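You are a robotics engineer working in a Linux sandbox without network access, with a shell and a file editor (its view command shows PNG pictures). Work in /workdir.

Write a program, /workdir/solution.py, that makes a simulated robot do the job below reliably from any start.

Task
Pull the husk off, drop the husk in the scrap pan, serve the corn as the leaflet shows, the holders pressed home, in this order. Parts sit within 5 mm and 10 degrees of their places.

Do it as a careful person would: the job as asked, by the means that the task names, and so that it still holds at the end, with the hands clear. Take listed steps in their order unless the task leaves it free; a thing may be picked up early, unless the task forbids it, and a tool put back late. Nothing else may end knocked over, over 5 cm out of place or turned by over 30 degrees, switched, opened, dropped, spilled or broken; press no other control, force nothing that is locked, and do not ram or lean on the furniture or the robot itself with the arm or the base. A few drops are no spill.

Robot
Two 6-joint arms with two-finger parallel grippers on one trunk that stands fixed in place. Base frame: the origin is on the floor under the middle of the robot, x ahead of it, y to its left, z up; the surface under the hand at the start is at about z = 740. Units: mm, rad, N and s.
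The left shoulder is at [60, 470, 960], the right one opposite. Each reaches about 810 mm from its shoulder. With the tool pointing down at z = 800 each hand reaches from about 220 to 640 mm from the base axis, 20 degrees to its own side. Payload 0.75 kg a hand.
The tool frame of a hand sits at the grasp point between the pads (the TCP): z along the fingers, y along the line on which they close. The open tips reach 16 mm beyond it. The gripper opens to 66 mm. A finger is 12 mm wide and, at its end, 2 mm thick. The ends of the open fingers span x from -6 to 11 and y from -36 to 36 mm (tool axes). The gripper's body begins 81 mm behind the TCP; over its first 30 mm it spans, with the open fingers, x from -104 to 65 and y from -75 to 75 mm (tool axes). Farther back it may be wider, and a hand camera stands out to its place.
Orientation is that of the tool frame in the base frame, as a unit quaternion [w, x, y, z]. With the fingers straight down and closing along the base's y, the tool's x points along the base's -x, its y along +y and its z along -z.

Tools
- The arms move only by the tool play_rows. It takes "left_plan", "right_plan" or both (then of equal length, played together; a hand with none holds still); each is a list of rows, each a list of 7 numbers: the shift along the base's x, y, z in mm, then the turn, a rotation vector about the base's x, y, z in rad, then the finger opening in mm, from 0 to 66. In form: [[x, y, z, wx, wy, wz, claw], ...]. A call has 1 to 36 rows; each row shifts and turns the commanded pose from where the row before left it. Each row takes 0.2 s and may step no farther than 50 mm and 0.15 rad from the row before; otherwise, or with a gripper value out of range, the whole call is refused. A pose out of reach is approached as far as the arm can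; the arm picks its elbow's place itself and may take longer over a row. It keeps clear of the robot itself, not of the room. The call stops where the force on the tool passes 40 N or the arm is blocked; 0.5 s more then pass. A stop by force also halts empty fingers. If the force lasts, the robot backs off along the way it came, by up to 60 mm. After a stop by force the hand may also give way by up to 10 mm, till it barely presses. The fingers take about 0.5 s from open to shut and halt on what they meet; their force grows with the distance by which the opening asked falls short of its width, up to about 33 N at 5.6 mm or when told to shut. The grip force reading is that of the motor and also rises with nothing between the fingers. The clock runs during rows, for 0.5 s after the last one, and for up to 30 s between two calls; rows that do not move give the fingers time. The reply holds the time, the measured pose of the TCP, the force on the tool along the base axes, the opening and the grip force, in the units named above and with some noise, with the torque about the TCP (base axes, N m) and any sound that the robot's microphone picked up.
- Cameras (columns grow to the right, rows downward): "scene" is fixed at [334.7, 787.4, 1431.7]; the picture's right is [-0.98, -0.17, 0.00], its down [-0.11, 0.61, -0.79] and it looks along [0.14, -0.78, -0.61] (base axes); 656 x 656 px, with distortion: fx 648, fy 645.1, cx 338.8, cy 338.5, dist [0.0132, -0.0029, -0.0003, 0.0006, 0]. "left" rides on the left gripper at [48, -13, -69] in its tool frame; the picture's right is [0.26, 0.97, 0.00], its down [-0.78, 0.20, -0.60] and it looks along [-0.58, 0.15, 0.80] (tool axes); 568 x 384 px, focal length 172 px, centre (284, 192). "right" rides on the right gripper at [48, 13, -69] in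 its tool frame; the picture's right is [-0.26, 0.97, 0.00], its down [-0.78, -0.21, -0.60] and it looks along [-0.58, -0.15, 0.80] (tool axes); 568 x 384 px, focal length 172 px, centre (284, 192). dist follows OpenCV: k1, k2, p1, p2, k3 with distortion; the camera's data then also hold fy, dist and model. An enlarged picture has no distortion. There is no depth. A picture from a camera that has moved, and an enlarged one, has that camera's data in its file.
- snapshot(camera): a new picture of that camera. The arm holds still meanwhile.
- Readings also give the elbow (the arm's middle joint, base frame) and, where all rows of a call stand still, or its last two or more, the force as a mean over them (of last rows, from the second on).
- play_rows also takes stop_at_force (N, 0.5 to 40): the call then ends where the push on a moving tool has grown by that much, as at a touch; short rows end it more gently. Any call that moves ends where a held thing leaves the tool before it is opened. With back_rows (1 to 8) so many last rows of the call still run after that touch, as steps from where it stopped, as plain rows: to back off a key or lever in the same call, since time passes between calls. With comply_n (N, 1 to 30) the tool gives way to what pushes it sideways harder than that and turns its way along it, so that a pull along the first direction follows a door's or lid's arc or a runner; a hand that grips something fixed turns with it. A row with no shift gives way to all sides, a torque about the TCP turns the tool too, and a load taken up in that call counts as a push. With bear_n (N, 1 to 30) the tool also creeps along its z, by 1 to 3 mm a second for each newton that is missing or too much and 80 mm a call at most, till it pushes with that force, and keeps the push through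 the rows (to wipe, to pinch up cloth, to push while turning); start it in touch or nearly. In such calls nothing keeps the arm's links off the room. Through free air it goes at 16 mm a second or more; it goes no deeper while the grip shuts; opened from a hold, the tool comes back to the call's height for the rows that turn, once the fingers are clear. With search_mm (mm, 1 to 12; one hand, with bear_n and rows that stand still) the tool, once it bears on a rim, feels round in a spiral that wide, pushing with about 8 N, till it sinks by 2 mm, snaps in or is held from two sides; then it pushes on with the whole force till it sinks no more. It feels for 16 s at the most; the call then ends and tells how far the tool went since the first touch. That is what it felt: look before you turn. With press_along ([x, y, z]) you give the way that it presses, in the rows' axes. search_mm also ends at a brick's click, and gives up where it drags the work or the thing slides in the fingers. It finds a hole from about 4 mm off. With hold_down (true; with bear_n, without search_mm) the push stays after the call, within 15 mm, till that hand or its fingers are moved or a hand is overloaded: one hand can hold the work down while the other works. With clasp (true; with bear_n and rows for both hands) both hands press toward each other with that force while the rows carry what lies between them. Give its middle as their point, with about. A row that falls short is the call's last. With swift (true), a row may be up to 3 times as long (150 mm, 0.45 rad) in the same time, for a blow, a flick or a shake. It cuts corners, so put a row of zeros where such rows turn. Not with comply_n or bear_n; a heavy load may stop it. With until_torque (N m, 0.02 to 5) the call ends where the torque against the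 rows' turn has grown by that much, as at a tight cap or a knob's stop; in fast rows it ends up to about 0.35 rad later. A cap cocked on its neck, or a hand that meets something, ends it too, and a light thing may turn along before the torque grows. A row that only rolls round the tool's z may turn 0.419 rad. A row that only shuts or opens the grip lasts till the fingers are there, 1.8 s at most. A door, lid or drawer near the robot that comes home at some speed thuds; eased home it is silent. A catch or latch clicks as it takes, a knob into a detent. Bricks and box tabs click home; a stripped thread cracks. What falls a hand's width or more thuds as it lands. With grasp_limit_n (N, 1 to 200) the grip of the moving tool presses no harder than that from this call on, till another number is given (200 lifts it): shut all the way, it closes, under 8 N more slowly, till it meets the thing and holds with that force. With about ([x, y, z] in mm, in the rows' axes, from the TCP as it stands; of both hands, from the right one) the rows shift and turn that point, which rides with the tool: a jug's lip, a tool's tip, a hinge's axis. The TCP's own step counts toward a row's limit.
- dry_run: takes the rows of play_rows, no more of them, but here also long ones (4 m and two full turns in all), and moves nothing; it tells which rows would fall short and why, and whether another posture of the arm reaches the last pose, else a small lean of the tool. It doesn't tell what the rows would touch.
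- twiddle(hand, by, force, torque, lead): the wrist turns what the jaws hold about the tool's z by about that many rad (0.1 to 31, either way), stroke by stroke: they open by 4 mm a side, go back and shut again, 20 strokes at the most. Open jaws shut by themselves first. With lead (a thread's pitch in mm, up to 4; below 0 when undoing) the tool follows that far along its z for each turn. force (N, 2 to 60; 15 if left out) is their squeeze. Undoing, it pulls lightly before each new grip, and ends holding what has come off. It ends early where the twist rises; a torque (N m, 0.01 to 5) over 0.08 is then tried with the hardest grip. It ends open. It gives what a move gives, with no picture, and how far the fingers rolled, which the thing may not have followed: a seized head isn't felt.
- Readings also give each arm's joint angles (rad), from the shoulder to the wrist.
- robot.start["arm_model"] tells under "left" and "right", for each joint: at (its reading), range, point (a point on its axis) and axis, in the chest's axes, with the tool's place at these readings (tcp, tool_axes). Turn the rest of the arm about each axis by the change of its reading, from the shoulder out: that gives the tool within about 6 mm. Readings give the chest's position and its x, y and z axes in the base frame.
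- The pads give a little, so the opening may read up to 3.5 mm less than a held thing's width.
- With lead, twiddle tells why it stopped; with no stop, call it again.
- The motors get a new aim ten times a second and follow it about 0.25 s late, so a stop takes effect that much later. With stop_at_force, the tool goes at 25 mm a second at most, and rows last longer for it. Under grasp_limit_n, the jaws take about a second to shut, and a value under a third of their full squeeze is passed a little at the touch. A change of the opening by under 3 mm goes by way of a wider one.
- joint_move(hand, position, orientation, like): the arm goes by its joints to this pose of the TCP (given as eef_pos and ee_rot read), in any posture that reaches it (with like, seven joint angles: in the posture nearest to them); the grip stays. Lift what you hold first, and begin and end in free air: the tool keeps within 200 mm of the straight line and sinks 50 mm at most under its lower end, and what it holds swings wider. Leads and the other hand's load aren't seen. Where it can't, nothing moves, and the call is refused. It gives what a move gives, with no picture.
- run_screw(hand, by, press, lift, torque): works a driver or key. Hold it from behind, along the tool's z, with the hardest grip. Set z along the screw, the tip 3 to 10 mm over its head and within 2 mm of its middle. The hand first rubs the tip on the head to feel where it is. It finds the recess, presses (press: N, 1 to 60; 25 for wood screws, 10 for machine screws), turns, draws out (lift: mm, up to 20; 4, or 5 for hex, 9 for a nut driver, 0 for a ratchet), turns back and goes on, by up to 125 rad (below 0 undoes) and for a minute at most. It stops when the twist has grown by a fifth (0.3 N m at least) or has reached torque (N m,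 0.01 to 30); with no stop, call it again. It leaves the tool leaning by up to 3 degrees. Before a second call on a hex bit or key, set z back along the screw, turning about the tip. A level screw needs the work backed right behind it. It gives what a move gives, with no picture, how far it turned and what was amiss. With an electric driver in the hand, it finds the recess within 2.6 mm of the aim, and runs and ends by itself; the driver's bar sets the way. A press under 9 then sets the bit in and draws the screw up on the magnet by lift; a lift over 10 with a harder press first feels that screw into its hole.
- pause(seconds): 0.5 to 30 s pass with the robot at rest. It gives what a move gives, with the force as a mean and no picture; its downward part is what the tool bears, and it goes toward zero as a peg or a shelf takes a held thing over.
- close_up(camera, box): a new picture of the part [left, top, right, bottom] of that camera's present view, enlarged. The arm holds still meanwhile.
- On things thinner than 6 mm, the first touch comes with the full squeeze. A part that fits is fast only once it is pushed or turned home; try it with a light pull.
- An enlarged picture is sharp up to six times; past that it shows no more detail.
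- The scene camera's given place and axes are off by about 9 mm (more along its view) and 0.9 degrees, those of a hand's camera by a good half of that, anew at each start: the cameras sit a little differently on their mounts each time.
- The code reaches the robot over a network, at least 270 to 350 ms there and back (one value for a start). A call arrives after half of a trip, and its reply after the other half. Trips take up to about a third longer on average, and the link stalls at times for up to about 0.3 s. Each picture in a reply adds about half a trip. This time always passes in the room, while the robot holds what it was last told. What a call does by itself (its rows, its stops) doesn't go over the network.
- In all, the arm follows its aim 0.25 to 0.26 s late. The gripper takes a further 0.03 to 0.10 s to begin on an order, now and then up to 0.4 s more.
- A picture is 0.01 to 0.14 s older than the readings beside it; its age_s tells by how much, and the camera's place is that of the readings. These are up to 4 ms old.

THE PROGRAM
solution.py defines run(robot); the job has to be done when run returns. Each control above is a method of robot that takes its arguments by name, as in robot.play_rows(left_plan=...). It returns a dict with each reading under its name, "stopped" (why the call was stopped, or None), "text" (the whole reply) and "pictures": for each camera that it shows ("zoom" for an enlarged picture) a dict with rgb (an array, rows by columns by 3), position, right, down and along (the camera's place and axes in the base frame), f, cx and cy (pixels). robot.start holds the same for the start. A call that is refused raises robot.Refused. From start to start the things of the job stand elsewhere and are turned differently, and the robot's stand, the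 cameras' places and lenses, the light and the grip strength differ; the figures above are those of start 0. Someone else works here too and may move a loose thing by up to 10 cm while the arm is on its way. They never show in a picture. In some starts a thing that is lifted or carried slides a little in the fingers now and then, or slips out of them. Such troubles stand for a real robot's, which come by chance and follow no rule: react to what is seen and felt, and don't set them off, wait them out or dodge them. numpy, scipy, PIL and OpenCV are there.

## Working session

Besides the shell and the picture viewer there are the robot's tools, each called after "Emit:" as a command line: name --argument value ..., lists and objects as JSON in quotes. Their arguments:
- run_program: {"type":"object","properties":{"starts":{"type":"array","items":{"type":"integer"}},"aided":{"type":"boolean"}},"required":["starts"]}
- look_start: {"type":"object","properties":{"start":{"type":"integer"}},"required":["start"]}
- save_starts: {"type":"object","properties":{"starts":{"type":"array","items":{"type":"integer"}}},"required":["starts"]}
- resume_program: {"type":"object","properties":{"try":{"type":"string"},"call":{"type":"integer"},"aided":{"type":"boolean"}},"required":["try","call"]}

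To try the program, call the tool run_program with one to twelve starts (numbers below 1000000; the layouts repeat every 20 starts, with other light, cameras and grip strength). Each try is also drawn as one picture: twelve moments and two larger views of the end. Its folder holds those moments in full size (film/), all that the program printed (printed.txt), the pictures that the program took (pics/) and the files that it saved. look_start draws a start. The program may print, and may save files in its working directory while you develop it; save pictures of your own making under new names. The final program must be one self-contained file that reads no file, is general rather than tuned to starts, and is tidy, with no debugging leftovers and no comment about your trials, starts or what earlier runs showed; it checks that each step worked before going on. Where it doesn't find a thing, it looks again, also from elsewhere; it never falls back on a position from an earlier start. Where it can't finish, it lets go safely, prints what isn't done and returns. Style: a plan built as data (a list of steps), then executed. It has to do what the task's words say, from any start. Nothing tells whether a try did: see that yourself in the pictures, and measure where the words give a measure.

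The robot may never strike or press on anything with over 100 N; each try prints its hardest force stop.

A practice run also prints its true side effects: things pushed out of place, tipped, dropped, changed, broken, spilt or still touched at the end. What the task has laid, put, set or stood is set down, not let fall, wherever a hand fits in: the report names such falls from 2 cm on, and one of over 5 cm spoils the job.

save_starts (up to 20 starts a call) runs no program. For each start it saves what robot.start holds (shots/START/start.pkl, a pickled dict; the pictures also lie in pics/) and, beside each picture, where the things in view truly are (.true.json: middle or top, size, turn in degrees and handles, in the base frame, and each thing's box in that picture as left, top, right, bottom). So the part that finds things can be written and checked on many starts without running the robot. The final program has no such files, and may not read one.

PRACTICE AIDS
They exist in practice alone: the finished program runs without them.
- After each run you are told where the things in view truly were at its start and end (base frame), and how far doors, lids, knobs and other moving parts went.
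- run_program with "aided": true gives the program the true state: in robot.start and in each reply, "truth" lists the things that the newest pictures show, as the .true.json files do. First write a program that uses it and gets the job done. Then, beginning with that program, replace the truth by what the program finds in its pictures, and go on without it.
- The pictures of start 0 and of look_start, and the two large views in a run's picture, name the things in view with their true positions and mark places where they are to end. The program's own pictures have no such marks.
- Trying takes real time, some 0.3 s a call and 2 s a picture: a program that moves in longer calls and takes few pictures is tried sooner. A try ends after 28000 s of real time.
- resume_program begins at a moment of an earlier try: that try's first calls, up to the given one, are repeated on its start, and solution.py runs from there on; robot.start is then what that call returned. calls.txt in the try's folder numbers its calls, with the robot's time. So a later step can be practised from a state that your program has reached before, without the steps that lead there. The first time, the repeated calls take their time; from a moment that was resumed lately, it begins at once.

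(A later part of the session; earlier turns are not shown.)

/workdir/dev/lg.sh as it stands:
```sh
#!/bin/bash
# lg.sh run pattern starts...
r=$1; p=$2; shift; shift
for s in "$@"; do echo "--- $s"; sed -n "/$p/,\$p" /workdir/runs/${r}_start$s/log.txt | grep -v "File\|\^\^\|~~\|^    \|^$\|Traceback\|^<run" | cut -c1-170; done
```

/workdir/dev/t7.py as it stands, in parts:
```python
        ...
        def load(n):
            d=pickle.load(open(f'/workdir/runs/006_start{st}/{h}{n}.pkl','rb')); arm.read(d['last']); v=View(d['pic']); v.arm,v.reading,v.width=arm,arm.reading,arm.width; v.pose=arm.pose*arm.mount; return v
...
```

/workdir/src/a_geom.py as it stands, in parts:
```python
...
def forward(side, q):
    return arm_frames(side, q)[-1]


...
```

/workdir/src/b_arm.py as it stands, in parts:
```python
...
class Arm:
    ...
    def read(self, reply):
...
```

Emit:
run_program --starts '[40,41,42,47,51,58]' --aided true

```text
start 40: the program ran to its end; ended at 192 s after 94 calls; force stops 0; side effects: none; picture: runs/024_start40/film.png
truly, at the start (base frame, mm): husk middle [330.0, 315.0, 778.0], turned -91.0 degrees; scrap pan inside top [529.0, -292.0, 744.0], turned 90.0 degrees; corn server middle [456.0, -31.0, 749.0], turned -87.0 degrees; trimmed cob middle [330.0, 248.0, 778.0], turned 91.0 degrees; trimmed cob middle [407.0, 257.0, 774.0], turned -95.0 degrees; trimmed cob middle [484.0, 257.0, 774.0], turned -95.0 degrees; trimmed cob middle [561.0, 257.0, 774.0], turned -96.0 degrees; butter crock middle [373.0, -386.0, 770.0], turned -94.0 degrees; corn holder middle [364.0, -182.0, 786.0], turned -94.0 degrees; corn holder middle [360.0, -228.0, 786.0], turned -94.0 degrees; corn holder middle [357.0, -274.0,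 786.0], turned -94.0 degrees; corn holder middle [354.0, -319.0, 786.0], turned -94.0 degrees; corn holder middle [412.0, -185.0, 786.0], turned -94.0 degrees; corn holder middle [408.0, -231.0, 786.0], turned -94.0 degrees; corn holder middle [405.0, -277.0, 786.0], turned -94.0 degrees; corn holder middle [402.0, -323.0, 786.0], turned -94.0 degrees
truly, at the end (base frame, mm): husk middle [324.0, 314.0, 780.0], turned 3.0 degrees; scrap pan inside top [529.0, -292.0, 744.0], turned 90.0 degrees; corn server middle [456.0, -31.0, 749.0], turned -87.0 degrees; trimmed cob middle [330.0, 248.0, 779.0], turned 3.0 degrees; trimmed cob middle [407.0, 257.0, 774.0], turned -96.0 degrees; trimmed cob middle [484.0, 257.0, 774.0], turned -96.0 degrees; trimmed cob middle [561.0, 257.0, 774.0], turned -96.0 degrees; corn holder middle [412.0, -185.0, 786.0], turned -94.0 degrees; corn holder middle [405.0, -277.0, 786.0], turned -94.0 degrees; cob board middle [445.0, 295.0, 748.0], turned -90.0 degrees; holder board middle [380.0, -288.0, 758.0], turned -94.0 degrees
[100s #43] TROUBLE pull the husk off the ear is not where it was
[126s #57] TROUBLE pull the husk off the ear is not where it was
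[155s #73] TROUBLE pull the husk off the ear is not where it was
[184s #89] TROUBLE pull the husk off the ear is not where it was
[192s #94] GAVE UP

start 41: the program ran to its end; ended at 188 s after 89 calls; force stops 0; side effects: none; picture: runs/024_start41/film.png
truly, at the start (base frame, mm): husk middle [336.0, 329.0, 778.0], turned -96.0 degrees; scrap pan inside top [527.0, -286.0, 744.0], turned 80.0 degrees; corn server middle [455.0, 10.0, 749.0], turned -94.0 degrees; trimmed cob middle [330.0, 262.0, 778.0], turned 86.0 degrees; trimmed cob middle [408.0, 265.0, 774.0], turned -100.0 degrees; trimmed cob middle [484.0, 258.0, 774.0], turned -100.0 degrees; trimmed cob middle [561.0, 252.0, 774.0], turned -100.0 degrees; butter crock middle [354.0, -389.0, 770.0], turned -93.0 degrees; corn holder middle [341.0, -185.0, 786.0], turned -93.0 degrees; corn holder middle [339.0, -231.0, 786.0], turned -93.0 degrees; corn holder middle [336.0, -277.0, 786.0], turned -93.0 degrees; corn holder middle [334.0, -323.0, 786.0], turned -93.0 degrees; corn holder middle [389.0, -188.0, 786.0], turned -93.0 degrees; corn holder middle [387.0, -234.0, 786.0], turned -93.0 degrees; corn holder middle [384.0, -279.0, 786.0], turned -93.0 degrees; corn holder middle [382.0, -325.0, 786.0], turned -93.0 degrees
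truly, at the end (base frame, mm): husk middle [339.0, 329.0, 778.0], turned 175.0 degrees; scrap pan inside top [527.0, -286.0, 744.0], turned 80.0 degrees; corn server middle [455.0, 10.0, 749.0], turned -94.0 degrees; trimmed cob middle [333.0, 263.0, 778.0], turned 174.0 degrees; trimmed cob middle [408.0, 265.0, 774.0], turned -100.0 degrees; trimmed cob middle [485.0, 258.0, 774.0], turned -100.0 degrees; trimmed cob middle [561.0, 252.0, 774.0], turned -100.0 degrees; butter crock middle [354.0, -389.0, 770.0], turned -93.0 degrees; corn holder middle [341.0, -185.0, 786.0], turned -93.0 degrees; corn holder middle [339.0, -231.0, 786.0], turned -93.0 degrees; corn holder middle [336.0, -277.0, 786.0], turned -93.0 degrees; corn holder middle [334.0, -323.0, 786.0], turned -93.0 degrees; corn holder middle [389.0, -188.0, 786.0], turned -93.0 degrees; corn holder middle [387.0, -234.0, 786.0], turned -93.0 degrees; corn holder middle [384.0, -279.0, 786.0], turned -93.0 degrees; corn holder middle [382.0, -325.0, 786.0], turned -93.0 degrees
[101s #43] TROUBLE pull the husk off the ear is not where it was
[130s #59] TROUBLE pull the husk off the ear is not where it was
[155s #72] TROUBLE pull the husk off the ear is not where it was
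[179s #84] TROUBLE pull the husk off the ear is not where it was
[188s #89] GAVE UP

start 42: the program ran to its end; ended at 182 s after 85 calls; force stops 0; side effects: none; picture: runs/024_start42/film.png
truly, at the start (base frame, mm): husk middle [330.0, 315.0, 778.0], turned -91.0 degrees; scrap pan inside top [524.0, -285.0, 744.0], turned 92.0 degrees; corn server middle [433.0, 5.0, 749.0], turned -88.0 degrees; trimmed cob middle [330.0, 248.0, 778.0], turned 91.0 degrees; trimmed cob middle [407.0, 257.0, 774.0], turned -95.0 degrees; trimmed cob middle [484.0, 257.0, 774.0], turned -95.0 degrees; trimmed cob middle [561.0, 257.0, 774.0], turned -96.0 degrees; butter crock middle [368.0, -376.0, 770.0], turned -89.0 degrees; corn holder middle [340.0, -173.0, 786.0], turned -89.0 degrees; corn holder middle [341.0, -219.0, 786.0], turned -89.0 degrees; corn holder middle [342.0, -265.0, 786.0], turned -89.0 degrees; corn holder middle [343.0, -311.0, 786.0], turned -89.0 degrees; corn holder middle [388.0, -172.0, 786.0], turned -89.0 degrees; corn holder middle [389.0, -218.0, 786.0], turned -89.0 degrees; corn holder middle [390.0, -264.0, 786.0], turned -89.0 degrees; corn holder middle [391.0, -310.0, 786.0], turned -89.0 degrees
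truly, at the end (base frame, mm): husk middle [329.0, 315.0, 778.0], turned -91.0 degrees; scrap pan inside top [524.0, -285.0, 744.0], turned 92.0 degrees; corn server middle [433.0, 5.0, 749.0], turned -88.0 degrees; trimmed cob middle [329.0, 248.0, 778.0], turned 90.0 degrees; trimmed cob middle [407.0, 257.0, 774.0], turned -96.0 degrees; trimmed cob middle [484.0, 257.0, 774.0], turned -96.0 degrees; trimmed cob middle [561.0, 257.0, 774.0], turned -96.0 degrees; corn holder middle [389.0, -218.0, 786.0], turned -89.0 degrees; corn holder middle [390.0, -264.0, 786.0], turned -89.0 degrees; corn holder middle [391.0, -310.0, 786.0], turned -89.0 degrees; cob board middle [445.0, 295.0, 748.0], turned -90.0 degrees; holder board middle [366.0, -278.0, 758.0], turned -89.0 degrees
[102s #43] TROUBLE pull the husk off the ear is not where it was
[126s #55] TROUBLE pull the husk off the ear is not where it was
[150s #68] TROUBLE pull the husk off the ear is not where it was
[173s #80] TROUBLE pull the husk off the ear is not where it was
[181s #85] GAVE UP

start 47: the program crashed; ended at 430 s after 253 calls; force stops 0; side effects: none; picture: runs/024_start47/film.png
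truly, at the start (base frame, mm): husk middle [330.0, 315.0, 778.0], turned -91.0 degrees; scrap pan inside top [528.0, -280.0, 744.0], turned 89.0 degrees; corn server middle [451.0, 12.0, 749.0], turned -75.0 degrees; trimmed cob middle [330.0, 248.0, 778.0], turned 91.0 degrees; trimmed cob middle [407.0, 257.0, 774.0], turned -95.0 degrees; trimmed cob middle [484.0, 257.0, 774.0], turned -95.0 degrees; trimmed cob middle [561.0, 257.0, 774.0], turned -96.0 degrees; butter crock middle [353.0, -391.0, 770.0], turned -94.0 degrees; corn holder middle [344.0, -187.0, 786.0], turned -94.0 degrees; corn holder middle [341.0, -233.0, 786.0], turned -94.0 degrees; corn holder middle [337.0, -279.0, 786.0], turned -94.0 degrees; corn holder middle [334.0, -325.0, 786.0], turned -94.0 degrees; corn holder middle [392.0, -191.0, 786.0], turned -94.0 degrees; corn holder middle [389.0, -237.0, 786.0], turned -94.0 degrees; corn holder middle [385.0, -282.0, 786.0], turned -94.0 degrees; corn holder middle [382.0, -328.0, 786.0], turned -94.0 degrees
truly, at the end (base frame, mm): husk middle [530.0, -275.0, 770.0], turned 89.0 degrees; scrap pan inside top [528.0, -280.0, 744.0], turned 89.0 degrees; corn server middle [452.0, 12.0, 749.0], turned -75.0 degrees; trimmed cob middle [332.0, -19.0, 770.0], turned -133.0 degrees; trimmed cob middle [407.0, 257.0, 774.0], turned -55.0 degrees; trimmed cob middle [484.0, 257.0, 774.0], turned -55.0 degrees; trimmed cob middle [561.0, 257.0, 774.0], turned -55.0 degrees; butter crock middle [353.0, -391.0, 770.0], turned -94.0 degrees; corn holder middle [354.0, -101.0, 770.0], turned -165.0 degrees; corn holder middle [341.0, -233.0, 786.0], turned -94.0 degrees; corn holder middle [337.0, -279.0, 786.0], turned -94.0 degrees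; corn holder middle [334.0, -325.0, 786.0], turned -94.0 degrees; corn holder middle [309.0, 63.0, 770.0], turned 18.0 degrees; corn holder middle [389.0, -237.0, 786.0], turned -94.0 degrees; corn holder middle [385.0, -282.0, 786.0], turned -94.0 degrees; corn holder middle [382.0, -328.0, 786.0], turned -94.0 degrees
Traceback (most recent call last):
  File "solution.py", line 2386, in run
    mark(rig, scene, index); log('=====', name)
    ~~~~^^^^^^^^^^^^^^^^^^^
  File "solution.py", line 2357, in mark
    memo = {}; top = freeze([scene, rig.left, rig.right], memo); pickle.dump((top, memo, i, G.get('pic', 0)), open(f"state{G.get('calls', 0)}.pkl", 'wb'))
                                                                 ~~~~~~~~~~~^^^^^^^^^^^^^^^^^^^^^^^^^^^^^^^^^^^^^^^^^^^^^^^^^^^^^^^^^^^^^^^^^^^^^^^^^^^^^^
_pickle.PicklingError: Can't pickle <class '<run_path>.Thing'>: import of module '<run_path>' failed

start 51: the program crashed; ended at 402 s after 226 calls; force stops 0; side effects: none; picture: runs/024_start51/film.png
truly, at the start (base frame, mm): husk middle [340.0, 366.0, 778.0], turned -100.0 degrees; scrap pan inside top [530.0, -290.0, 744.0], turned 90.0 degrees; corn server middle [448.0, -32.0, 749.0], turned -88.0 degrees; trimmed cob middle [329.0, 300.0, 778.0], turned 82.0 degrees; trimmed cob middle [406.0, 297.0, 774.0], turned -105.0 degrees; trimmed cob middle [482.0, 284.0, 774.0], turned -105.0 degrees; trimmed cob middle [559.0, 272.0, 774.0], turned -105.0 degrees; butter crock middle [374.0, -389.0, 770.0], turned -87.0 degrees; corn holder middle [341.0, -187.0, 786.0], turned -87.0 degrees; corn holder middle [343.0, -233.0, 786.0], turned -87.0 degrees; corn holder middle [345.0, -279.0, 786.0], turned -87.0 degrees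; corn holder middle [347.0, -325.0, 786.0], turned -87.0 degrees; corn holder middle [389.0, -185.0, 786.0], turned -87.0 degrees; corn holder middle [391.0, -231.0, 786.0], turned -87.0 degrees; corn holder middle [393.0, -277.0, 786.0], turned -87.0 degrees; corn holder middle [395.0, -323.0, 786.0], turned -87.0 degrees
truly, at the end (base frame, mm): husk middle [526.0, -281.0, 771.0], turned 161.0 degrees; scrap pan inside top [530.0, -290.0, 744.0], turned 90.0 degrees; corn server middle [469.0, 58.0, 749.0], turned -91.0 degrees; trimmed cob middle [344.0, 65.0, 770.0], turned 0.0 degrees; trimmed cob middle [406.0, 297.0, 774.0], turned -78.0 degrees; trimmed cob middle [482.0, 284.0, 774.0], turned -78.0 degrees; trimmed cob middle [559.0, 272.0, 774.0], turned -78.0 degrees; butter crock middle [375.0, -389.0, 770.0], turned -87.0 degrees; corn holder middle [345.0, -20.0, 770.0], turned -179.0 degrees; corn holder middle [344.0, -233.0, 786.0], turned -87.0 degrees; corn holder middle [346.0, -279.0, 786.0], turned -87.0 degrees; corn holder middle [348.0, -325.0, 786.0], turned -87.0 degrees; corn holder middle [344.0, 150.0, 770.0], turned -14.0 degrees; corn holder middle [391.0, -231.0, 786.0], turned -87.0 degrees; corn holder middle [394.0, -277.0, 786.0], turned -87.0 degrees; corn holder middle [396.0, -323.0, 786.0], turned -87.0 degrees
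[399s #225] TROUBLE press the holders of cob the holders are not home, or the cob is not in the middle
Traceback (most recent call last):
  File "solution.py", line 2386, in run
    mark(rig, scene, index); log('=====', name)
    ~~~~^^^^^^^^^^^^^^^^^^^
  File "solution.py", line 2357, in mark
    memo = {}; top = freeze([scene, rig.left, rig.right], memo); pickle.dump((top, memo, i, G.get('pic', 0)), open(f"state{G.get('calls', 0)}.pkl", 'wb'))
                                                                 ~~~~~~~~~~~^^^^^^^^^^^^^^^^^^^^^^^^^^^^^^^^^^^^^^^^^^^^^^^^^^^^^^^^^^^^^^^^^^^^^^^^^^^^^^
_pickle.PicklingError: Can't pickle <class '<run_path>.Thing'>: import of module '<run_path>' failed

start 58: the program crashed; ended at 361 s after 186 calls; force stops 0; side effects: none; picture: runs/024_start58/film.png
truly, at the start (base frame, mm): husk middle [330.0, 315.0, 778.0], turned -91.0 degrees; scrap pan inside top [514.0, -273.0, 744.0], turned 91.0 degrees; corn server middle [454.0, -13.0, 749.0], turned -93.0 degrees; trimmed cob middle [330.0, 248.0, 778.0], turned 91.0 degrees; trimmed cob middle [407.0, 257.0, 774.0], turned -95.0 degrees; trimmed cob middle [484.0, 257.0, 774.0], turned -95.0 degrees; trimmed cob middle [561.0, 257.0, 774.0], turned -96.0 degrees; butter crock middle [360.0, -371.0, 770.0], turned -91.0 degrees; corn holder middle [340.0, -167.0, 786.0], turned -91.0 degrees; corn holder middle [339.0, -213.0, 786.0], turned -91.0 degrees; corn holder middle [338.0, -259.0, 786.0], turned -91.0 degrees; corn holder middle [337.0, -305.0, 786.0], turned -91.0 degrees; corn holder middle [388.0, -169.0, 786.0], turned -91.0 degrees; corn holder middle [387.0, -215.0, 786.0], turned -91.0 degrees; corn holder middle [386.0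, -260.0, 786.0], turned -91.0 degrees; corn holder middle [385.0, -306.0, 786.0], turned -91.0 degrees
truly, at the end (base frame, mm): husk middle [510.0, -267.0, 771.0], turned 2.0 degrees; scrap pan inside top [514.0, -273.0, 744.0], turned 91.0 degrees; corn server middle [455.0, 26.0, 749.0], turned -95.0 degrees; trimmed cob middle [329.0, 36.0, 770.0], turned -5.0 degrees; trimmed cob middle [407.0, 257.0, 774.0], turned -57.0 degrees; trimmed cob middle [484.0, 257.0, 774.0], turned -57.0 degrees; trimmed cob middle [561.0, 257.0, 774.0], turned -57.0 degrees; butter crock middle [360.0, -371.0, 770.0], turned -91.0 degrees; corn holder middle [322.0, -48.0, 770.0], turned 175.0 degrees; corn holder middle [339.0, -213.0, 786.0], turned -91.0 degrees; corn holder middle [338.0, -259.0, 786.0], turned -91.0 degrees; corn holder middle [337.0, -305.0, 786.0], turned -91.0 degrees; corn holder middle [336.0, 121.0, 770.0], turned 175.0 degrees; corn holder middle [387.0, -214.0, 786.0], turned -91.0 degrees; corn holder middle [386.0, -260.0, 786.0], turned -91.0 degrees; corn holder middle [385.0, -306.0, 786.0], turned -91.0 degrees
Traceback (most recent call last):
  File "solution.py", line 2386, in run
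    mark(rig, scene, index); log('=====', name)
    ~~~~^^^^^^^^^^^^^^^^^^^
  File "solution.py", line 2357, in mark
    memo = {}; top = freeze([scene, rig.left, rig.right], memo); pickle.dump((top, memo, i, G.get('pic', 0)), open(f"state{G.get('calls', 0)}.pkl", 'wb'))
                                                                 ~~~~~~~~~~~^^^^^^^^^^^^^^^^^^^^^^^^^^^^^^^^^^^^^^^^^^^^^^^^^^^^^^^^^^^^^^^^^^^^^^^^^^^^^^
_pickle.PicklingError: Can't pickle <class '<run_path>.Thing'>: import of module '<run_path>' failed
```

```bash
cd /workdir && dev/lg.sh 024 "find the cobs" 40 51 && dev/lg.sh 024 "find the cobs" 47 | head -70
```

```text
--- 40
[82s #34] ===== find the cobs
[85s #36] ear [(0.65), 0.0, 0.0, 0.0, 0.0, 0.0]
[85s #36] cob [(0.84), (0.69), (0.64), (0.48), (0.14), (0.34)]
[85s #36] ===== pull the husk off
[89s #38] see ear v016 [(0.81)] [ 1.8 -1.1  0.1]
[96s #41] shut left ear 51.5 [-0.7  0.2 -1.1]
[100s #43] see ear v017 [0.0] []
[100s #43] TROUBLE pull the husk off the ear is not where it was
[108s #48] ===== pull the husk off
[114s #51] see ear v018 [(0.82)] [-1.3 -0.1  0.1]
[121s #55] shut left ear 51.5 [-0.3 -0.6 -0.2]
[126s #57] see ear v019 [0.0] []
[126s #57] TROUBLE pull the husk off the ear is not where it was
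[134s #62] ===== pull the husk off
[139s #65] see ear v020 [(0.81)] [-0.4 -0.4  0.2]
[151s #71] shut left ear 51.9 [-1.6 -0.3 -1.6]
[155s #73] see ear v021 [0.0] []
[155s #73] TROUBLE pull the husk off the ear is not where it was
[163s #78] ===== pull the husk off
[168s #81] see ear v022 [(0.81)] [ 2.3 -0.3  0.2]
[179s #87] shut left ear 52.3 [-2.3  0.  -1.4]
[184s #89] see ear v023 [0.0] []
[184s #89] TROUBLE pull the husk off the ear is not where it was
[192s #94] GAVE UP
--- 51
[80s #34] ===== find the cobs
[83s #36] ear [(0.68), 0.0, 0.0, 0.0, 0.0, 0.0]
[83s #36] cob [(0.86), (0.71), (0.64), (0.25), (0.31), (0.14)]
[83s #36] ===== pull the husk off
[88s #38] see ear v016 [(0.83)] [ 2.6 -3.7 -0. ]
[98s #44] shut left ear 51.8 [-2.1 -0.7 -1.4]
[104s #47] see ear v017 [(0.89)] [-1.6  0.7  0.9]
[110s #50] shut right ear 44.1 [ 0.  1. -0.]
[110s #51] TEXT heard: pop
[114s #51] drawn 136.51780095415785
[119s #54] ===== drop the husk in the scrap pan
[123s #56] pan v018 [0.  8.9 0. ] 0.0
[131s #59] see husk v019 [(0.86)] [-1.5  3.3 -1.3]
[140s #64] shut right husk 51.8 [-1.3  0.6 -1.3]
[147s #68] pan again [ 4.5 -4.5  0. ]
[158s #74] pan v021 [0. 0. 0.] 0.27
[158s #74] ===== make room round the server
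[158s #74] slide [-12.  35.   0.] 6087 9
[164s #76] server v022 0.83 215 [ 0.6 -2.8  1.5 -0.1  0.  -0. ]
[173s #81] drag [-3.3 17.9  0. ] [  6.8 -10.6  -5.4]
[174s #82] drag [0.2 7.8 0. ] [  6.9 -11.3  -4.9]
[176s #83] drag [ 2.1 -0.4  0. ] [  5.  -11.3  -5.6]
[180s #87] server v023 0.83 228 [-2.5 -1.3  1.3 -0.  -0.  -1.2]
[180s #87] slid [-16.1  33.6   0. ] -1.2078796452293041
[183s #89] server v024 0.84 176 [-2.9  2.1  1.1 -0.1 -0.2  0.1]
[192s #94] drag [6.3 0.5 0. ] [-15.   11.7   7.9]
[193s #95] drag [3.5 3.2 0. ] [-17.9  12.2   8.9]
[194s #96] drag [3.1 3.6 0. ] [-17.1  11.1   9.5]
[196s #97] drag [2.8 3.6 0. ] [-12.7   7.1   8.7]
[197s #98] drag [2.3 3.7 0. ] [-3.2 -3.3  1.2]
[199s #99] drag [1.4 4.  0. ] [ 0.6 -7.   0.4]
[200s #100] drag [1.3 3.9 0. ] [  3.1 -10.2  -1.6]
[202s #101] drag [1.2 3.8 0. ] [  3.9 -12.6  -1.1]
[206s #105] server v025 0.83 186 [-2.2  1.5  1.1 -0.1 -0.2 -1.1]
[206s #105] slid [-15.1  32.1   0. ] -2.265685584689419
[208s #107] server v026 0.88 174 [-0.2  1.   1.  -0.1 -0.1 -0. ]
[222s #117] server v027 0.22 55 [ 1.7 -1.3  0.6  0.   0.  -0.2]
[230s #120] server v028 0.14 95 [ 3.9  0.4  0.8  0.   0.1 -0.4]
[230s #120] server v028 0.72 444 [ 4.9 -0.5  0.2 -0.  -0.2  0. ]
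[238s #123] server v029 0.67 165 [-3.3  2.7  0.5 -0.1 -0.1  0.1]
[238s #123] slid [21.9 94.5  0. ] -2.4272828107342015
[238s #123] ===== lay cob 1 in its groove
[243s #125] see cob v030 [(0.91)] [3.1 0.8 0. ]
[252s #130] shut left cob 43.8 [ 0.  -0.1 -0.7]
[255s #132] server v031 0.85 91 [ 3.3 -0.6  1.  -0.  -0.  -0. ]
[255s #132] held cob v031 0.94 [-1.1 -1.5  1. ] 60.0
[261s #136] hover [ 0.2  0.  -0.1]
[266s #139] set down [ 0.9 -1.4  0.8] [-4.1  2.9  3.3]
[269s #142] server v032 0.69 173 [-0.6  0.5  0.5 -0.   0.1 -0.1]
[269s #143] see cob v033 [(0.94)] [ 0.1 -0.7 -0. ]
[269s #143] cob off [-1.6  0.6] -1.2068559319480272
[269s #143] ===== press the holders of cob 1 home
[275s #146] see holder v034 [(0.56), (0.55), (0.56)] [-1.6 -1.2 -0. ]
[280s #149] shut right holder 15.0 [0.1 0.1 0.3]
[292s #153] see holder v035 [(0.64)] [ 0.2 -1.4  4.2]
[296s #155] shut left holder 15.0 [ 1.9  0.4 -0.2]
[301s #159] see holder v036 [(0.47), (0.6), (0.48)] [-1.  -4.5 -0. ]
[314s #164] shut right holder 14.7 [ 0.3  0.  -0.2]
[323s #167] held holder v037 0.87 [ 1.8 -1.2  0.4] 67.0
[323s #167] wrist [ 0.  0. 57.] [16.3 -1.2 14. ]
[330s #170] held holder v038 0.74 [ 0.4 -0.5 -1.5] 65.0
[330s #170] wrist [ 0.  0. 57.] [22.4 -0.5 13.1]
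[333s #172] held holder v039 0.78 [ 0.1  0.3 -0.1] 67.0
[333s #172] hole left v039 [-0.7 -0.9  0. ]
[333s #173] held holder v040 0.75 [ 0.1  0.1 -0.4] 67.0
[333s #173] hole right v040 [ 0.4 -0.1  0. ]
[335s #174] push None 25.2:25.8[1.2 0.2]F3.0 25.2:26.0[-0.8 -0.5]F-4.1
[336s #175] push None 23.7:23.6[-1.1  0.1]F3.2 23.7:24.0[0.3 0. ]F-3.5
[338s #176] push None 22.6:22.3[1.  0.3]F3.1 22.6:23.0[-1.3 -0.4]F-3.3
[339s #177] push None 21.8:21.9[ 0.2 -0.6]F2.2 21.8:21.4[-0.1  0.5]F-4.0
[341s #178] push None 21.5:21.5[ 0.4 -0.5]F2.3
[342s #179] push None 21.5:20.4[-2.2  0.2]F1.9
[343s #180] push None 21.5:21.6[-0.2 -0.1]F2.7
[346s #183] push 0 20.0:21.2[2.  0.3]F2.8 20.0:20.5[ 0.4 -0.1]F-4.1
[347s #184] push 1 18.0:19.5[0.8 0.5]F2.8 18.0:18.2[-0.2 -0. ]F-4.3
[349s #185] push 2 15.0:16.8[-0.8  0.1]F4.2 15.0:15.4[-0.5  0.2]F-3.6
[349s #186] likeness 0.90 -0.9
[349s #186] depth left 0 2.2
[349s #187] likeness 0.95 0.3
[349s #187] depth right 0 5.0
[351s #188] push 4 18.0:17.4[0.7 1.5]F-1.4 12.0:11.1[-1.9  0.7]F-6.8
[352s #189] push 4 20.0:18.7[0.7 0.9]F-1.8 10.0:8.3[-0.3  0.5]F-5.2
[354s #190] push 0 20.0:20.7[-0. -0.]F-2.8 10.0:8.6[-0.5 -0.4]F-4.8
[355s #192] held holder v045 0.82 [ 0.1 -0.1 -0.2] 67.0
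[355s #192] hole left v045 [0.  4.4 0. ]
[357s #193] push None 30.2:30.5[ 1.2 -1.3]F-0.8
[359s #194] push None 28.7:29.3[-0.7 -1.6]F2.5
[360s #195] push None 27.6:26.6[ 0.2 -0.8]F2.5
[362s #196] push None 26.8:26.6[-0.4 -1.5]F1.7
[363s #197] push None 26.5:26.4[-0.2 -1.4]F2.5
[365s #199] push 0 25.0:24.5[ 1.7 -1.3]F1.5
[366s #200] push 1 23.0:22.7[-0.1 -1.3]F1.8
[368s #201] push 2 20.0:19.9[ 0.3 -1. ]F3.8
[368s #202] likeness 0.94 0.3
[368s #202] depth left -1.5 5.1
[370s #203] push 2 13.5:15.8[ 1.6 -1.2]F5.5 5.3:6.1[ 0.7 -0.1]F-5.8
[371s #204] push 4 9.5:10.3[-0.6 -1. ]F6.1 6.4:5.9[-0.5 -0. ]F1.3
[373s #205] push 4 6.0:7.9[ 1.5 -0.8]F7.7 4.0:5.3[-0.5 -0.6]F-9.8
[374s #206] push 6 3.0:6.9[ 1.5 -1.2]F11.4 1.0:4.3[ 0.7 -0.3]F-12.5
[374s #207] TEXT heard: snap
[375s #207] push 10 1.0:3.5[ 0.2 -1.1]F13.8 -1.0:1.2[3.  2.4]F-14.4
[375s #208] TEXT heard: snap
[377s #208] push 13 1.0:1.5[-1.1 -0.9]F15.9 -1.0:-1.4[0.  2.5]F-16.4
[378s #209] push 7 0.9:1.4[ 0.1 -1.2]F10.3 -0.9:-1.3[0.2 0.9]F-6.5
[380s #210] push 0 0.8:1.0[ 0.4 -1.1]F3.3 -0.8:-0.9[-0.6 -0.7]F0.2
[381s #211] push 0 0.9:0.8[-0.  -1.2]F4.5 -0.9:-0.5[-0.9 -0.7]F-6.0
[392s #218] server v048 0.66 250 [-0.3  0.4 -0.  -0.1  0.1 -0.1]
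[396s #220] server v049 0.7 391 [-2.5 -3.  -1.4 -0.  -0.1  0. ]
[399s #222] server v050 0.79 296 [ 1.8 -2.2 -0.2 -0.   0.1 -0. ]
[399s #223] see cob v051 [(0.81)] [ 0.5  4.  -0.1]
[399s #223] cob off [-2.1  1.3] 4.027646778667503
[399s #224] collar v052 0.52 [ 1.2 -0.  79.8]
[399s #225] collar v053 0.53 [ -2.4   0.  -70. ]
[399s #225] TROUBLE press the holders of cob the holders are not home, or the cob is not in the middle
--- 47
[79s #32] ===== find the cobs
[82s #34] ear [(0.51), 0.0, 0.0, 0.0, 0.0, 0.0]
[82s #34] cob [(0.85), (0.66), (0.59), (0.37), (0.16), (0.25)]
[82s #34] ===== pull the husk off
[87s #36] see ear v015 [(0.79)] [3.3 4.5 0. ]
[92s #38] shut left ear 51.7 [0.9 0.5 0.1]
[96s #40] see ear v016 [(0.85)] [-0.3  1.5  1.2]
[107s #46] shut right ear 43.7 [-0.5 -0.2 -1.5]
[107s #47] TEXT heard: pop
[111s #47] drawn 132.01780235280825
[115s #50] ===== drop the husk in the scrap pan
[120s #52] pan v017 [0. 0. 0.] 0.0
[127s #55] see husk v018 [(0.82)] [-0.4  1.7 -0.7]
[132s #57] shut right husk 51.7 [0.  0.6 0.4]
[139s #61] pan again [0. 0. 0.]
[150s #67] pan v020 [0. 0. 0.] 0.3
[150s #67] ===== make room round the server
[150s #67] slide [0. 0. 0.] 1 1
[150s #67] ===== lay cob 1 in its groove
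[155s #69] see cob v021 [(0.94)] [1.  0.7 0.1]
[159s #71] shut left cob 43.7 [-0.3  1.4 -0.7]
[163s #73] server v022 0.76 62 [ 2.8  0.   1.3 -0.   0.   0. ]
[163s #73] held cob v022 0.9 [-1.9 -1.7  3.2] 61.0
[175s #81] hover [ 1.3 -1.4  4. ]
[179s #84] set down [ 0.3 -0.3  3.7] [-4.   4.5  2.2]
[183s #87] server v023 0.66 145 [-1.8  0.3  1.3 -0.1  0.3 -0.1]
[183s #88] see cob v024 [(0.88)] [-1.2 -1.1 -0. ]
[183s #88] cob off [-0.8  1.6] -1.37972150251953
[183s #88] ===== press the holders of cob 1 home
[190s #91] see holder v025 [(0.7)] [-2.2  6.5 -0.1]
[200s #98] shut right holder 15.0 [-2.5 -2.4 -3.9]
[213s #102] see holder v026 [(0.58)] [1.1 0.4 0.6]
[222s #105] shut left holder 16.9 [ 0.4 -0.9  0. ]
[233s #109] see holder v027 [(0.61)] [ 0.2 -3.3 -0.1]
[242s #112] shut right holder 15.0 [ 1.1  1.7 -0.8]
[252s #115] held holder v028 0.82 [-0.5 -0.5 -1.3] 67.0
[252s #115] wrist [ 5.7  1.6 56.7] [15.  -0.5 11.3]
[260s #118] held holder v029 0.81 [ 0.5  0.1 -0.8] 69.0
[260s #118] wrist [ 0.  0. 57.] [22.   0.1 13.7]
[263s #120] held holder v030 0.81 [-0.   0.5  0. ] 67.0
[263s #120] hole left v030 [-1. -1.  0.]
[263s #121] held holder v031 0.74 [ 0.2  0.4 -0.6] 69.0
[263s #121] hole right v031 [-0.4  1.3  0. ]
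[265s #122] push None 25.2:27.1[-0.1  0.8]F3.9 25.2:25.7[ 2.1 -0.2]F-2.4
[267s #123] push None 23.7:23.2[0.3 0.9]F0.8 23.7:23.8[0.4 0.8]F-1.8
[268s #124] push None 22.6:23.8[-0.7 -0.8]F2.4 22.6:22.2[-0.2  1.1]F-1.4
[270s #125] push None 21.8:21.2[0.9 0.3]F3.2 21.8:21.8[0.6 1. ]F-2.7
[271s #126] push None 21.5:21.6[-0.8  0.1]F2.0 21.5:21.3[1.2 1.1]F-0.4
[272s #127] push None 21.5:22.0[ 0.4 -0.5]F2.3 21.5:20.9[-0.4  0.1]F-2.7
[274s #128] push None 21.5:22.1[-1.1 -0.2]F2.3
[276s #131] push 0 20.0:20.5[0.8 0.7]F4.8 20.0:20.7[ 0.2 -0.2]F-4.1
[278s #132] push 1 18.0:20.2[1.2 0.4]F6.4 18.0:20.0[ 0.1 -0.4]F-4.6
[279s #133] push 2 15.0:18.1[ 1.1 -0. ]F7.8 15.0:17.3[-0.1  0.5]F-5.1
[279s #134] likeness 0.91 -2.7
[279s #134] depth left 0 -0.0
[279s #135] likeness 0.88 3.0
[279s #135] depth right 0 6.4
[282s #136] push 4 18.0:17.6[1.3 1.3]F-0.8 12.0:11.8[0.7 0.4]F-4.9
[283s #137] push 4 20.0:20.5[0.  1.6]F-1.1 10.0:9.2[-0.6  0.3]F-4.6
[285s #138] push 0 20.0:21.0[0.6 1.1]F-3.6 10.0:8.8[-0.5  0.3]F-3.3
[286s #140] held holder v036 0.78 [-0.1  0.2  0.3] 67.0
[286s #140] hole left v036 [ 1.7 -1.1  0. ]
[288s #141] push None 24.7:26.3[ 0.4 -2.9]F3.2
[290s #142] push None 23.2:23.8[-0.6 -2.5]F3.8
[291s #143] push None 22.1:22.4[-0.4 -1.6]F3.6
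[292s #144] push None 21.3:20.6[ 0.9 -1. ]F4.9
[294s #145] push None 21.0:20.6[-0.  -1.3]F2.5
[296s #147] push 0 19.5:20.5[-0.4 -1.2]F4.1
[297s #148] push 1 17.5:19.7[ 0.3 -1.4]F7.0
```

```bash
cd /workdir/dev && cat > t48.py <<'EOF'
exec(open('lib.py').read())
def moves(run):
    out=[]
    with open(f'/workdir/runs/{run}/moves.pkl','rb') as f:
        while True:
            try: out.append(pickle.load(f))
            except EOFError: return out
if __name__=='__main__':
  for run in sys.argv[1:]:
    for side in ('left','right'):
      print(run,side)
      for m in moves(run):
        if m['side']==side and 'push' in m['by'][1:2]:
            dc=(m['cs'][-1]-m['c0'])*1000; dr=(m['r1']-m['r0'])*1000
            dp=forward(side,m['r1']).p-forward(side,m['r0']).p; dpc=forward(side,m['cs'][-1]).p-forward(side,m['c0']).p
            np.set_printoptions(precision=1,formatter={'float':lambda x:f'{x:5.1f}'})
            print(m['call'],m['by'][2][:5],'dc',dc,'dr',dr,'c-r',(m['cs'][-1]-m['r1'])*1000,'dp',dp)
EOF
python3 t48.py 024_start51 | cut -c1-200
```

```text
024_start51 left
174 line_ dc [  7.6   1.9  -5.5 -18.9  -2.9  35.3] dr [  7.0   1.8  -6.9 -25.1  -5.9  29.8] c-r [  5.5  -5.6 -15.0  -1.4  -3.2  10.3] dp [  1.0  -1.1  -0.4]
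175 line_ dc [  3.8   2.0  -3.5   6.3   7.7   1.7] dr [  4.6   2.1  -2.3   5.2   6.9   3.0] c-r [  4.7  -5.7 -16.2  -0.3  -2.4   9.1] dp [ -2.1  -2.3  -0.0]
176 line_ dc [  2.3   0.9  -2.7  -6.4  -7.1   4.9] dr [  2.4   1.4  -3.2  -0.3  -8.2   7.0] c-r [  4.6  -6.2 -15.7  -6.5  -1.2   6.9] dp [  1.9  -1.1   0.0]
177 line_ dc [  1.7   0.7  -1.8  -3.6   7.9   5.2] dr [  3.6   2.6  -3.7 -13.9   2.7  12.0] c-r [  2.7  -8.1 -13.7   3.8   4.0   0.1] dp [ -0.8  -0.5  -0.8]
178 line_ dc [  0.0   0.0  -2.9  -3.2   5.9   3.6] dr [  0.0   0.4  -0.7   1.8   0.5   0.0] c-r [  2.6  -8.5 -15.9  -1.2   9.5   3.7] dp [  0.1  -0.3   0.1]
179 line_ dc [  0.0   0.0  -2.7  -6.0   6.1   5.3] dr [  1.8  -0.0  -3.0  -1.5  14.2   2.0] c-r [  0.8  -8.5 -15.6  -5.7   1.5   7.0] dp [ -2.3  -1.4   0.8]
180 line_ dc [  0.0   0.0  -2.2 -14.6  -8.5  12.7] dr [ -0.4   0.2  -3.9 -21.6  -2.3  16.0] c-r [  1.3  -8.7 -13.9   1.3  -4.7   3.7] dp [  1.7   1.3  -0.2]
183 enter dc [  3.2   1.2  -3.8  -2.6  -3.5   6.0] dr [  1.7   1.1  -5.6 -12.4  -8.3  19.2] c-r [  3.8  -7.4 -15.7   2.6  -0.4  -0.4] dp [  2.8  -0.4   0.1]
184 enter dc [  7.5   1.7  -5.8  -1.0  11.7   7.4] dr [  4.4   0.5  -2.3  -0.7   3.2   4.0] c-r [  6.8  -6.2 -19.2   2.4   8.1   3.0] dp [ -1.2  -1.8   0.3]
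185 enter dc [  9.9   3.4  -8.1  -2.3   2.4  11.0] dr [  5.3   5.5  -9.7  -7.0  12.6  14.0] c-r [ 11.4  -8.3 -17.6   7.0  -2.1  -0.0] dp [ -1.5  -2.8  -0.2]
188 enter dc [-12.1 -28.5  20.8  11.4 -10.5 -20.7] dr [ -2.2  -4.2   1.1  -0.8  -8.5  -4.0] c-r [  1.6 -31.9  -1.6  10.6  -4.1  -7.7] dp [  2.6   0.7   1.3]
189 enter dc [ -3.8  -0.3   5.4   4.3  -1.0  -8.7] dr [ -3.5   0.1   3.8   7.1  -1.9 -10.0] c-r [  1.3 -32.2  -0.1   7.8  -3.1  -6.5] dp [  0.1   1.3  -0.6]
190 enter dc [-11.8   2.1   6.5  -2.2  -1.1  -4.3] dr [ -4.0  -1.0   8.5  12.7  -4.3 -14.0] c-r [ -6.5 -29.2  -2.1  -7.1   0.1   3.2] dp [ -0.7   2.0  -1.0]
193 line_ dc [ -5.8  25.6   7.1  12.7  -0.9 -22.5] dr [ -7.8   3.3   8.7  22.1  -6.5 -37.3] c-r [ -4.9  -4.5  -0.6   0.6   0.6   0.7] dp [  0.2   2.8  -2.4]
194 line_ dc [ 14.6   1.7 -19.4  -4.3   8.2  14.1] dr [  5.3   1.5  -3.6 -11.8   7.0  21.0] c-r [  4.4  -4.3 -16.4   8.1   1.8  -6.3] dp [ -2.0  -1.4  -0.2]
195 line_ dc [  2.6   0.9  -2.8   6.3  -5.7   0.8] dr [  1.1   2.3  -3.8  18.6   0.1  -9.0] c-r [  5.9  -5.8 -15.4  -4.2  -4.0   3.5] dp [  1.0  -2.6   0.7]
196 line_ dc [  1.5   0.8  -1.6 -13.2   4.3  10.1] dr [  4.0   0.7  -1.4 -15.8  -1.7   7.0] c-r [  3.5  -5.7 -15.6  -1.7   2.0   6.6] dp [ -0.6   0.0  -0.7]
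197 line_ dc [  0.0   0.0  -1.4  -2.5   0.6   3.0] dr [  0.2   0.1  -0.6   0.1  -0.2   2.0] c-r [  3.3  -5.7 -16.4  -4.3   2.8   7.6] dp [  0.2  -0.2   0.1]
199 enter dc [  3.2   1.0  -3.7  -2.2  -7.7   5.7] dr [  4.7   3.1 -10.2 -14.6  -6.2  18.5] c-r [  2.5  -7.1 -13.6   0.4   0.5   4.3] dp [  2.8  -2.0   0.2]
200 enter dc [  7.6   1.6  -5.7  -1.6  10.6   8.0] dr [  3.8   1.5  -1.4   5.2   5.5   5.0] c-r [  6.3  -7.0 -17.9  -6.4   5.6   7.2] dp [ -1.8  -1.9   0.0]
201 enter dc [  9.7   2.7  -8.2  -2.7  -0.2  11.4] dr [  5.2   3.2  -8.3  -5.4   2.4   9.0] c-r [ 10.8  -7.5 -17.7  -3.7   3.0   9.6] dp [  0.4  -2.7   0.4]
203 press dc [ 14.7   7.9 -15.6  -9.6  -5.9  24.5] dr [ 10.0   8.0 -18.1 -22.8   0.7  33.5] c-r [ 16.9  -7.0 -18.5   0.6  -4.4  10.1] dp [  1.9  -4.4  -0.2]
204 press dc [ 14.2   3.7 -11.8  -3.2  10.1  15.4] dr [ 15.2   3.7 -10.8 -13.9   4.6  30.0] c-r [ 16.0  -7.0 -19.5  11.2   1.2  -4.5] dp [ -2.3  -5.5   0.3]
205 press dc [  8.2   4.5  -8.7  -5.1  -6.5  13.1] dr [  4.1   3.5  -8.4  -7.1  -4.6  10.0] c-r [ 20.0  -6.0 -19.8  13.2  -0.7  -1.4] dp [  2.0  -2.2   0.1]
206 press dc [ 12.6   3.3  -9.5  -0.8   8.3  10.9] dr [ -0.4   4.4  -6.6  -0.2   8.7   9.0] c-r [ 33.0  -7.1 -22.8  12.6  -1.0   0.5] dp [ -0.0  -1.1  -0.3]
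207 press dc [ 17.3   0.2 -10.0   4.8   5.5   7.3] dr [  7.2   3.0  -4.7   4.3   1.3   7.0] c-r [ 43.0 -10.0 -28.0  13.1   3.1   0.9] dp [ -1.2  -3.4   0.0]
208 press dc [  8.8  -1.6  -3.4   5.2   0.5   0.0] dr [  3.8   1.7  -3.8   2.1   5.4   0.0] c-r [ 48.1 -13.3 -27.6  16.1  -1.7   0.9] dp [ -1.2  -2.1   0.3]
209 press dc [-19.2   4.3   7.3 -12.0  -8.1   0.6] dr [  0.4   1.1  -1.2  -2.4  -4.9   2.0] c-r [ 28.5 -10.0 -19.1   6.5  -5.0  -0.5] dp [  1.1  -0.0  -0.3]
210 press dc [-19.4   3.8   7.4 -11.8   0.7   0.3] dr [  0.8   0.3  -1.0  -1.9  -1.8  -5.0] c-r [  8.3  -6.5 -10.7  -3.4  -2.4   4.8] dp [  0.4  -0.3   0.0]
211 press dc [  0.0   0.0   0.0  -1.0   5.1   0.6] dr [  1.4   0.0   0.0  -2.1  -0.2   1.0] c-r [  6.9  -6.5 -10.8  -2.4   2.9   4.4] dp [ -0.4  -0.2  -0.1]
024_start51 right
174 line_ dc [ 10.2   6.6 -27.0 -81.7  41.7  85.0] dr [  8.4   8.0 -26.7 -70.4  46.1  70.7] c-r [  8.0  -9.7  -9.0  -1.9  -8.2   7.0] dp [ -3.1   0.5  -0.8]
175 line_ dc [  2.1   1.9  -5.8  -0.7  -4.8   3.3] dr [  2.1   1.4  -3.3   0.1  -7.0   0.0] c-r [  8.0  -9.1 -11.5  -2.6  -5.9  10.3] dp [  1.0   2.0   0.5]
176 line_ dc [  1.7   1.7  -4.2   0.2   5.6   1.8] dr [  3.6   1.2  -0.7  -0.0   0.7   4.0] c-r [  6.0  -8.6 -14.9  -2.4  -1.0   8.1] dp [ -1.6   1.0  -0.4]
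177 line_ dc [  0.8   0.7  -3.2  -2.9  -6.6   4.0] dr [  0.2   1.9  -7.4  -2.9   2.8   3.0] c-r [  6.7  -9.8 -10.8  -2.4 -10.5   9.1] dp [  1.2   1.6   0.9]
183 enter dc [  3.0   4.0  -6.4  -0.6   8.0   3.8] dr [ -0.2   2.0   0.6   6.5   0.8  -2.4] c-r [  9.1  -9.6 -11.9  -0.8  -4.1   7.8] dp [ -0.7  -0.1  -1.0]
184 enter dc [  5.5   2.3  -9.0  -1.6   3.7   6.4] dr [  5.9   3.3  -8.7 -13.9   3.2  19.0] c-r [  8.7 -10.6 -12.1  11.5  -3.6  -4.8] dp [ -0.6   2.5   0.2]
185 enter dc [  6.8   4.3 -12.8  -5.3   2.9  11.3] dr [  2.8   4.2  -7.7   5.2   1.7   2.0] c-r [ 12.8 -10.5 -17.2   1.1  -2.5   4.5] dp [ -0.3   2.8   0.1]
188 enter dc [  9.6   4.0 -14.1  -2.0   3.1   9.9] dr [  8.9   4.2 -10.8  -6.0   4.3  10.6] c-r [ 13.5 -11.4 -18.3  11.6  -3.6  -1.6] dp [ -2.1   4.4   0.5]
189 enter dc [  2.6   4.4  -7.5  -9.8  -8.4  11.9] dr [  0.3   6.0  -7.3   9.1  -5.9  -5.0] c-r [ 15.8 -13.0 -18.4  -7.3  -6.1  15.3] dp [  1.5   2.7  -0.4]
190 enter dc [-10.8   3.2   5.4  -7.6   2.7   0.7] dr [  1.8   2.0  -3.3 -13.9   4.0  12.0] c-r [  3.2 -11.8  -9.8  -1.1  -7.4   4.0] dp [ -0.2  -0.2  -0.7]
203 press dc [ 11.4   6.0 -21.1  -7.3   8.9  17.2] dr [  3.8   3.0 -10.0 -17.0   2.2  21.0] c-r [ 10.7 -11.0 -17.0  10.6  -3.5   0.3] dp [  0.9   2.2   0.7]
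204 press dc [ -7.6 -31.3  17.4  11.2   0.2 -15.4] dr [ -0.4  -0.8   3.2  13.9  -0.2  -9.0] c-r [  3.5 -41.5  -2.8   7.9  -3.1  -6.1] dp [ -1.2   0.1  -0.1]
205 press dc [ 14.5  31.3 -25.7 -10.2   2.1  19.7] dr [  0.1   3.9  -6.8  -4.0   6.9   0.0] c-r [ 18.0 -14.0 -21.7   1.8  -7.9  13.6] dp [  0.2   0.6  -0.5]
206 press dc [  8.8   3.0 -14.6  -4.3   2.6  11.5] dr [ -0.6   4.2 -11.2  -8.0  10.6  14.0] c-r [ 27.4 -15.2 -25.1   5.5 -16.0  11.1] dp [  1.1   1.0   0.3]
207 press dc [ 14.3  -0.3 -13.9   5.4   1.9   5.0] dr [  1.0   1.1 -12.8  -6.9   3.8  11.0] c-r [ 40.7 -16.6 -26.1  17.8 -17.8   5.1] dp [  2.2   3.1   2.7]
208 press dc [  9.4   1.0  -4.0  17.0   2.7 -16.6] dr [  5.7   1.6  -2.0   8.1   0.2 -11.0] c-r [ 44.5 -17.2 -28.2  26.7 -15.3  -0.5] dp [ -2.7   2.6  -0.0]
209 press dc [-17.3   7.8  26.3 -10.9  -2.3  -0.5] dr [ -0.1   2.6   3.0   6.1  -7.7   0.0] c-r [ 27.3 -12.0  -4.9   9.8  -9.9  -1.0] dp [ -0.0  -0.1  -1.7]
210 press dc [-17.8   5.6   9.3 -10.4   6.0  -0.8] dr [  1.6   1.6   3.2  -0.1  -4.9  -2.0] c-r [  7.9  -8.0   1.3  -0.5   1.0   0.2] dp [ -0.8  -0.3  -1.5]
211 press dc [  0.0   0.0 -19.3  -9.8   7.0  15.1] dr [  0.2   2.2  -9.2 -16.0  16.7  13.0] c-r [  7.7 -10.2  -8.8   5.6  -8.7   2.3] dp [ -0.1  -0.3   0.2]
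```

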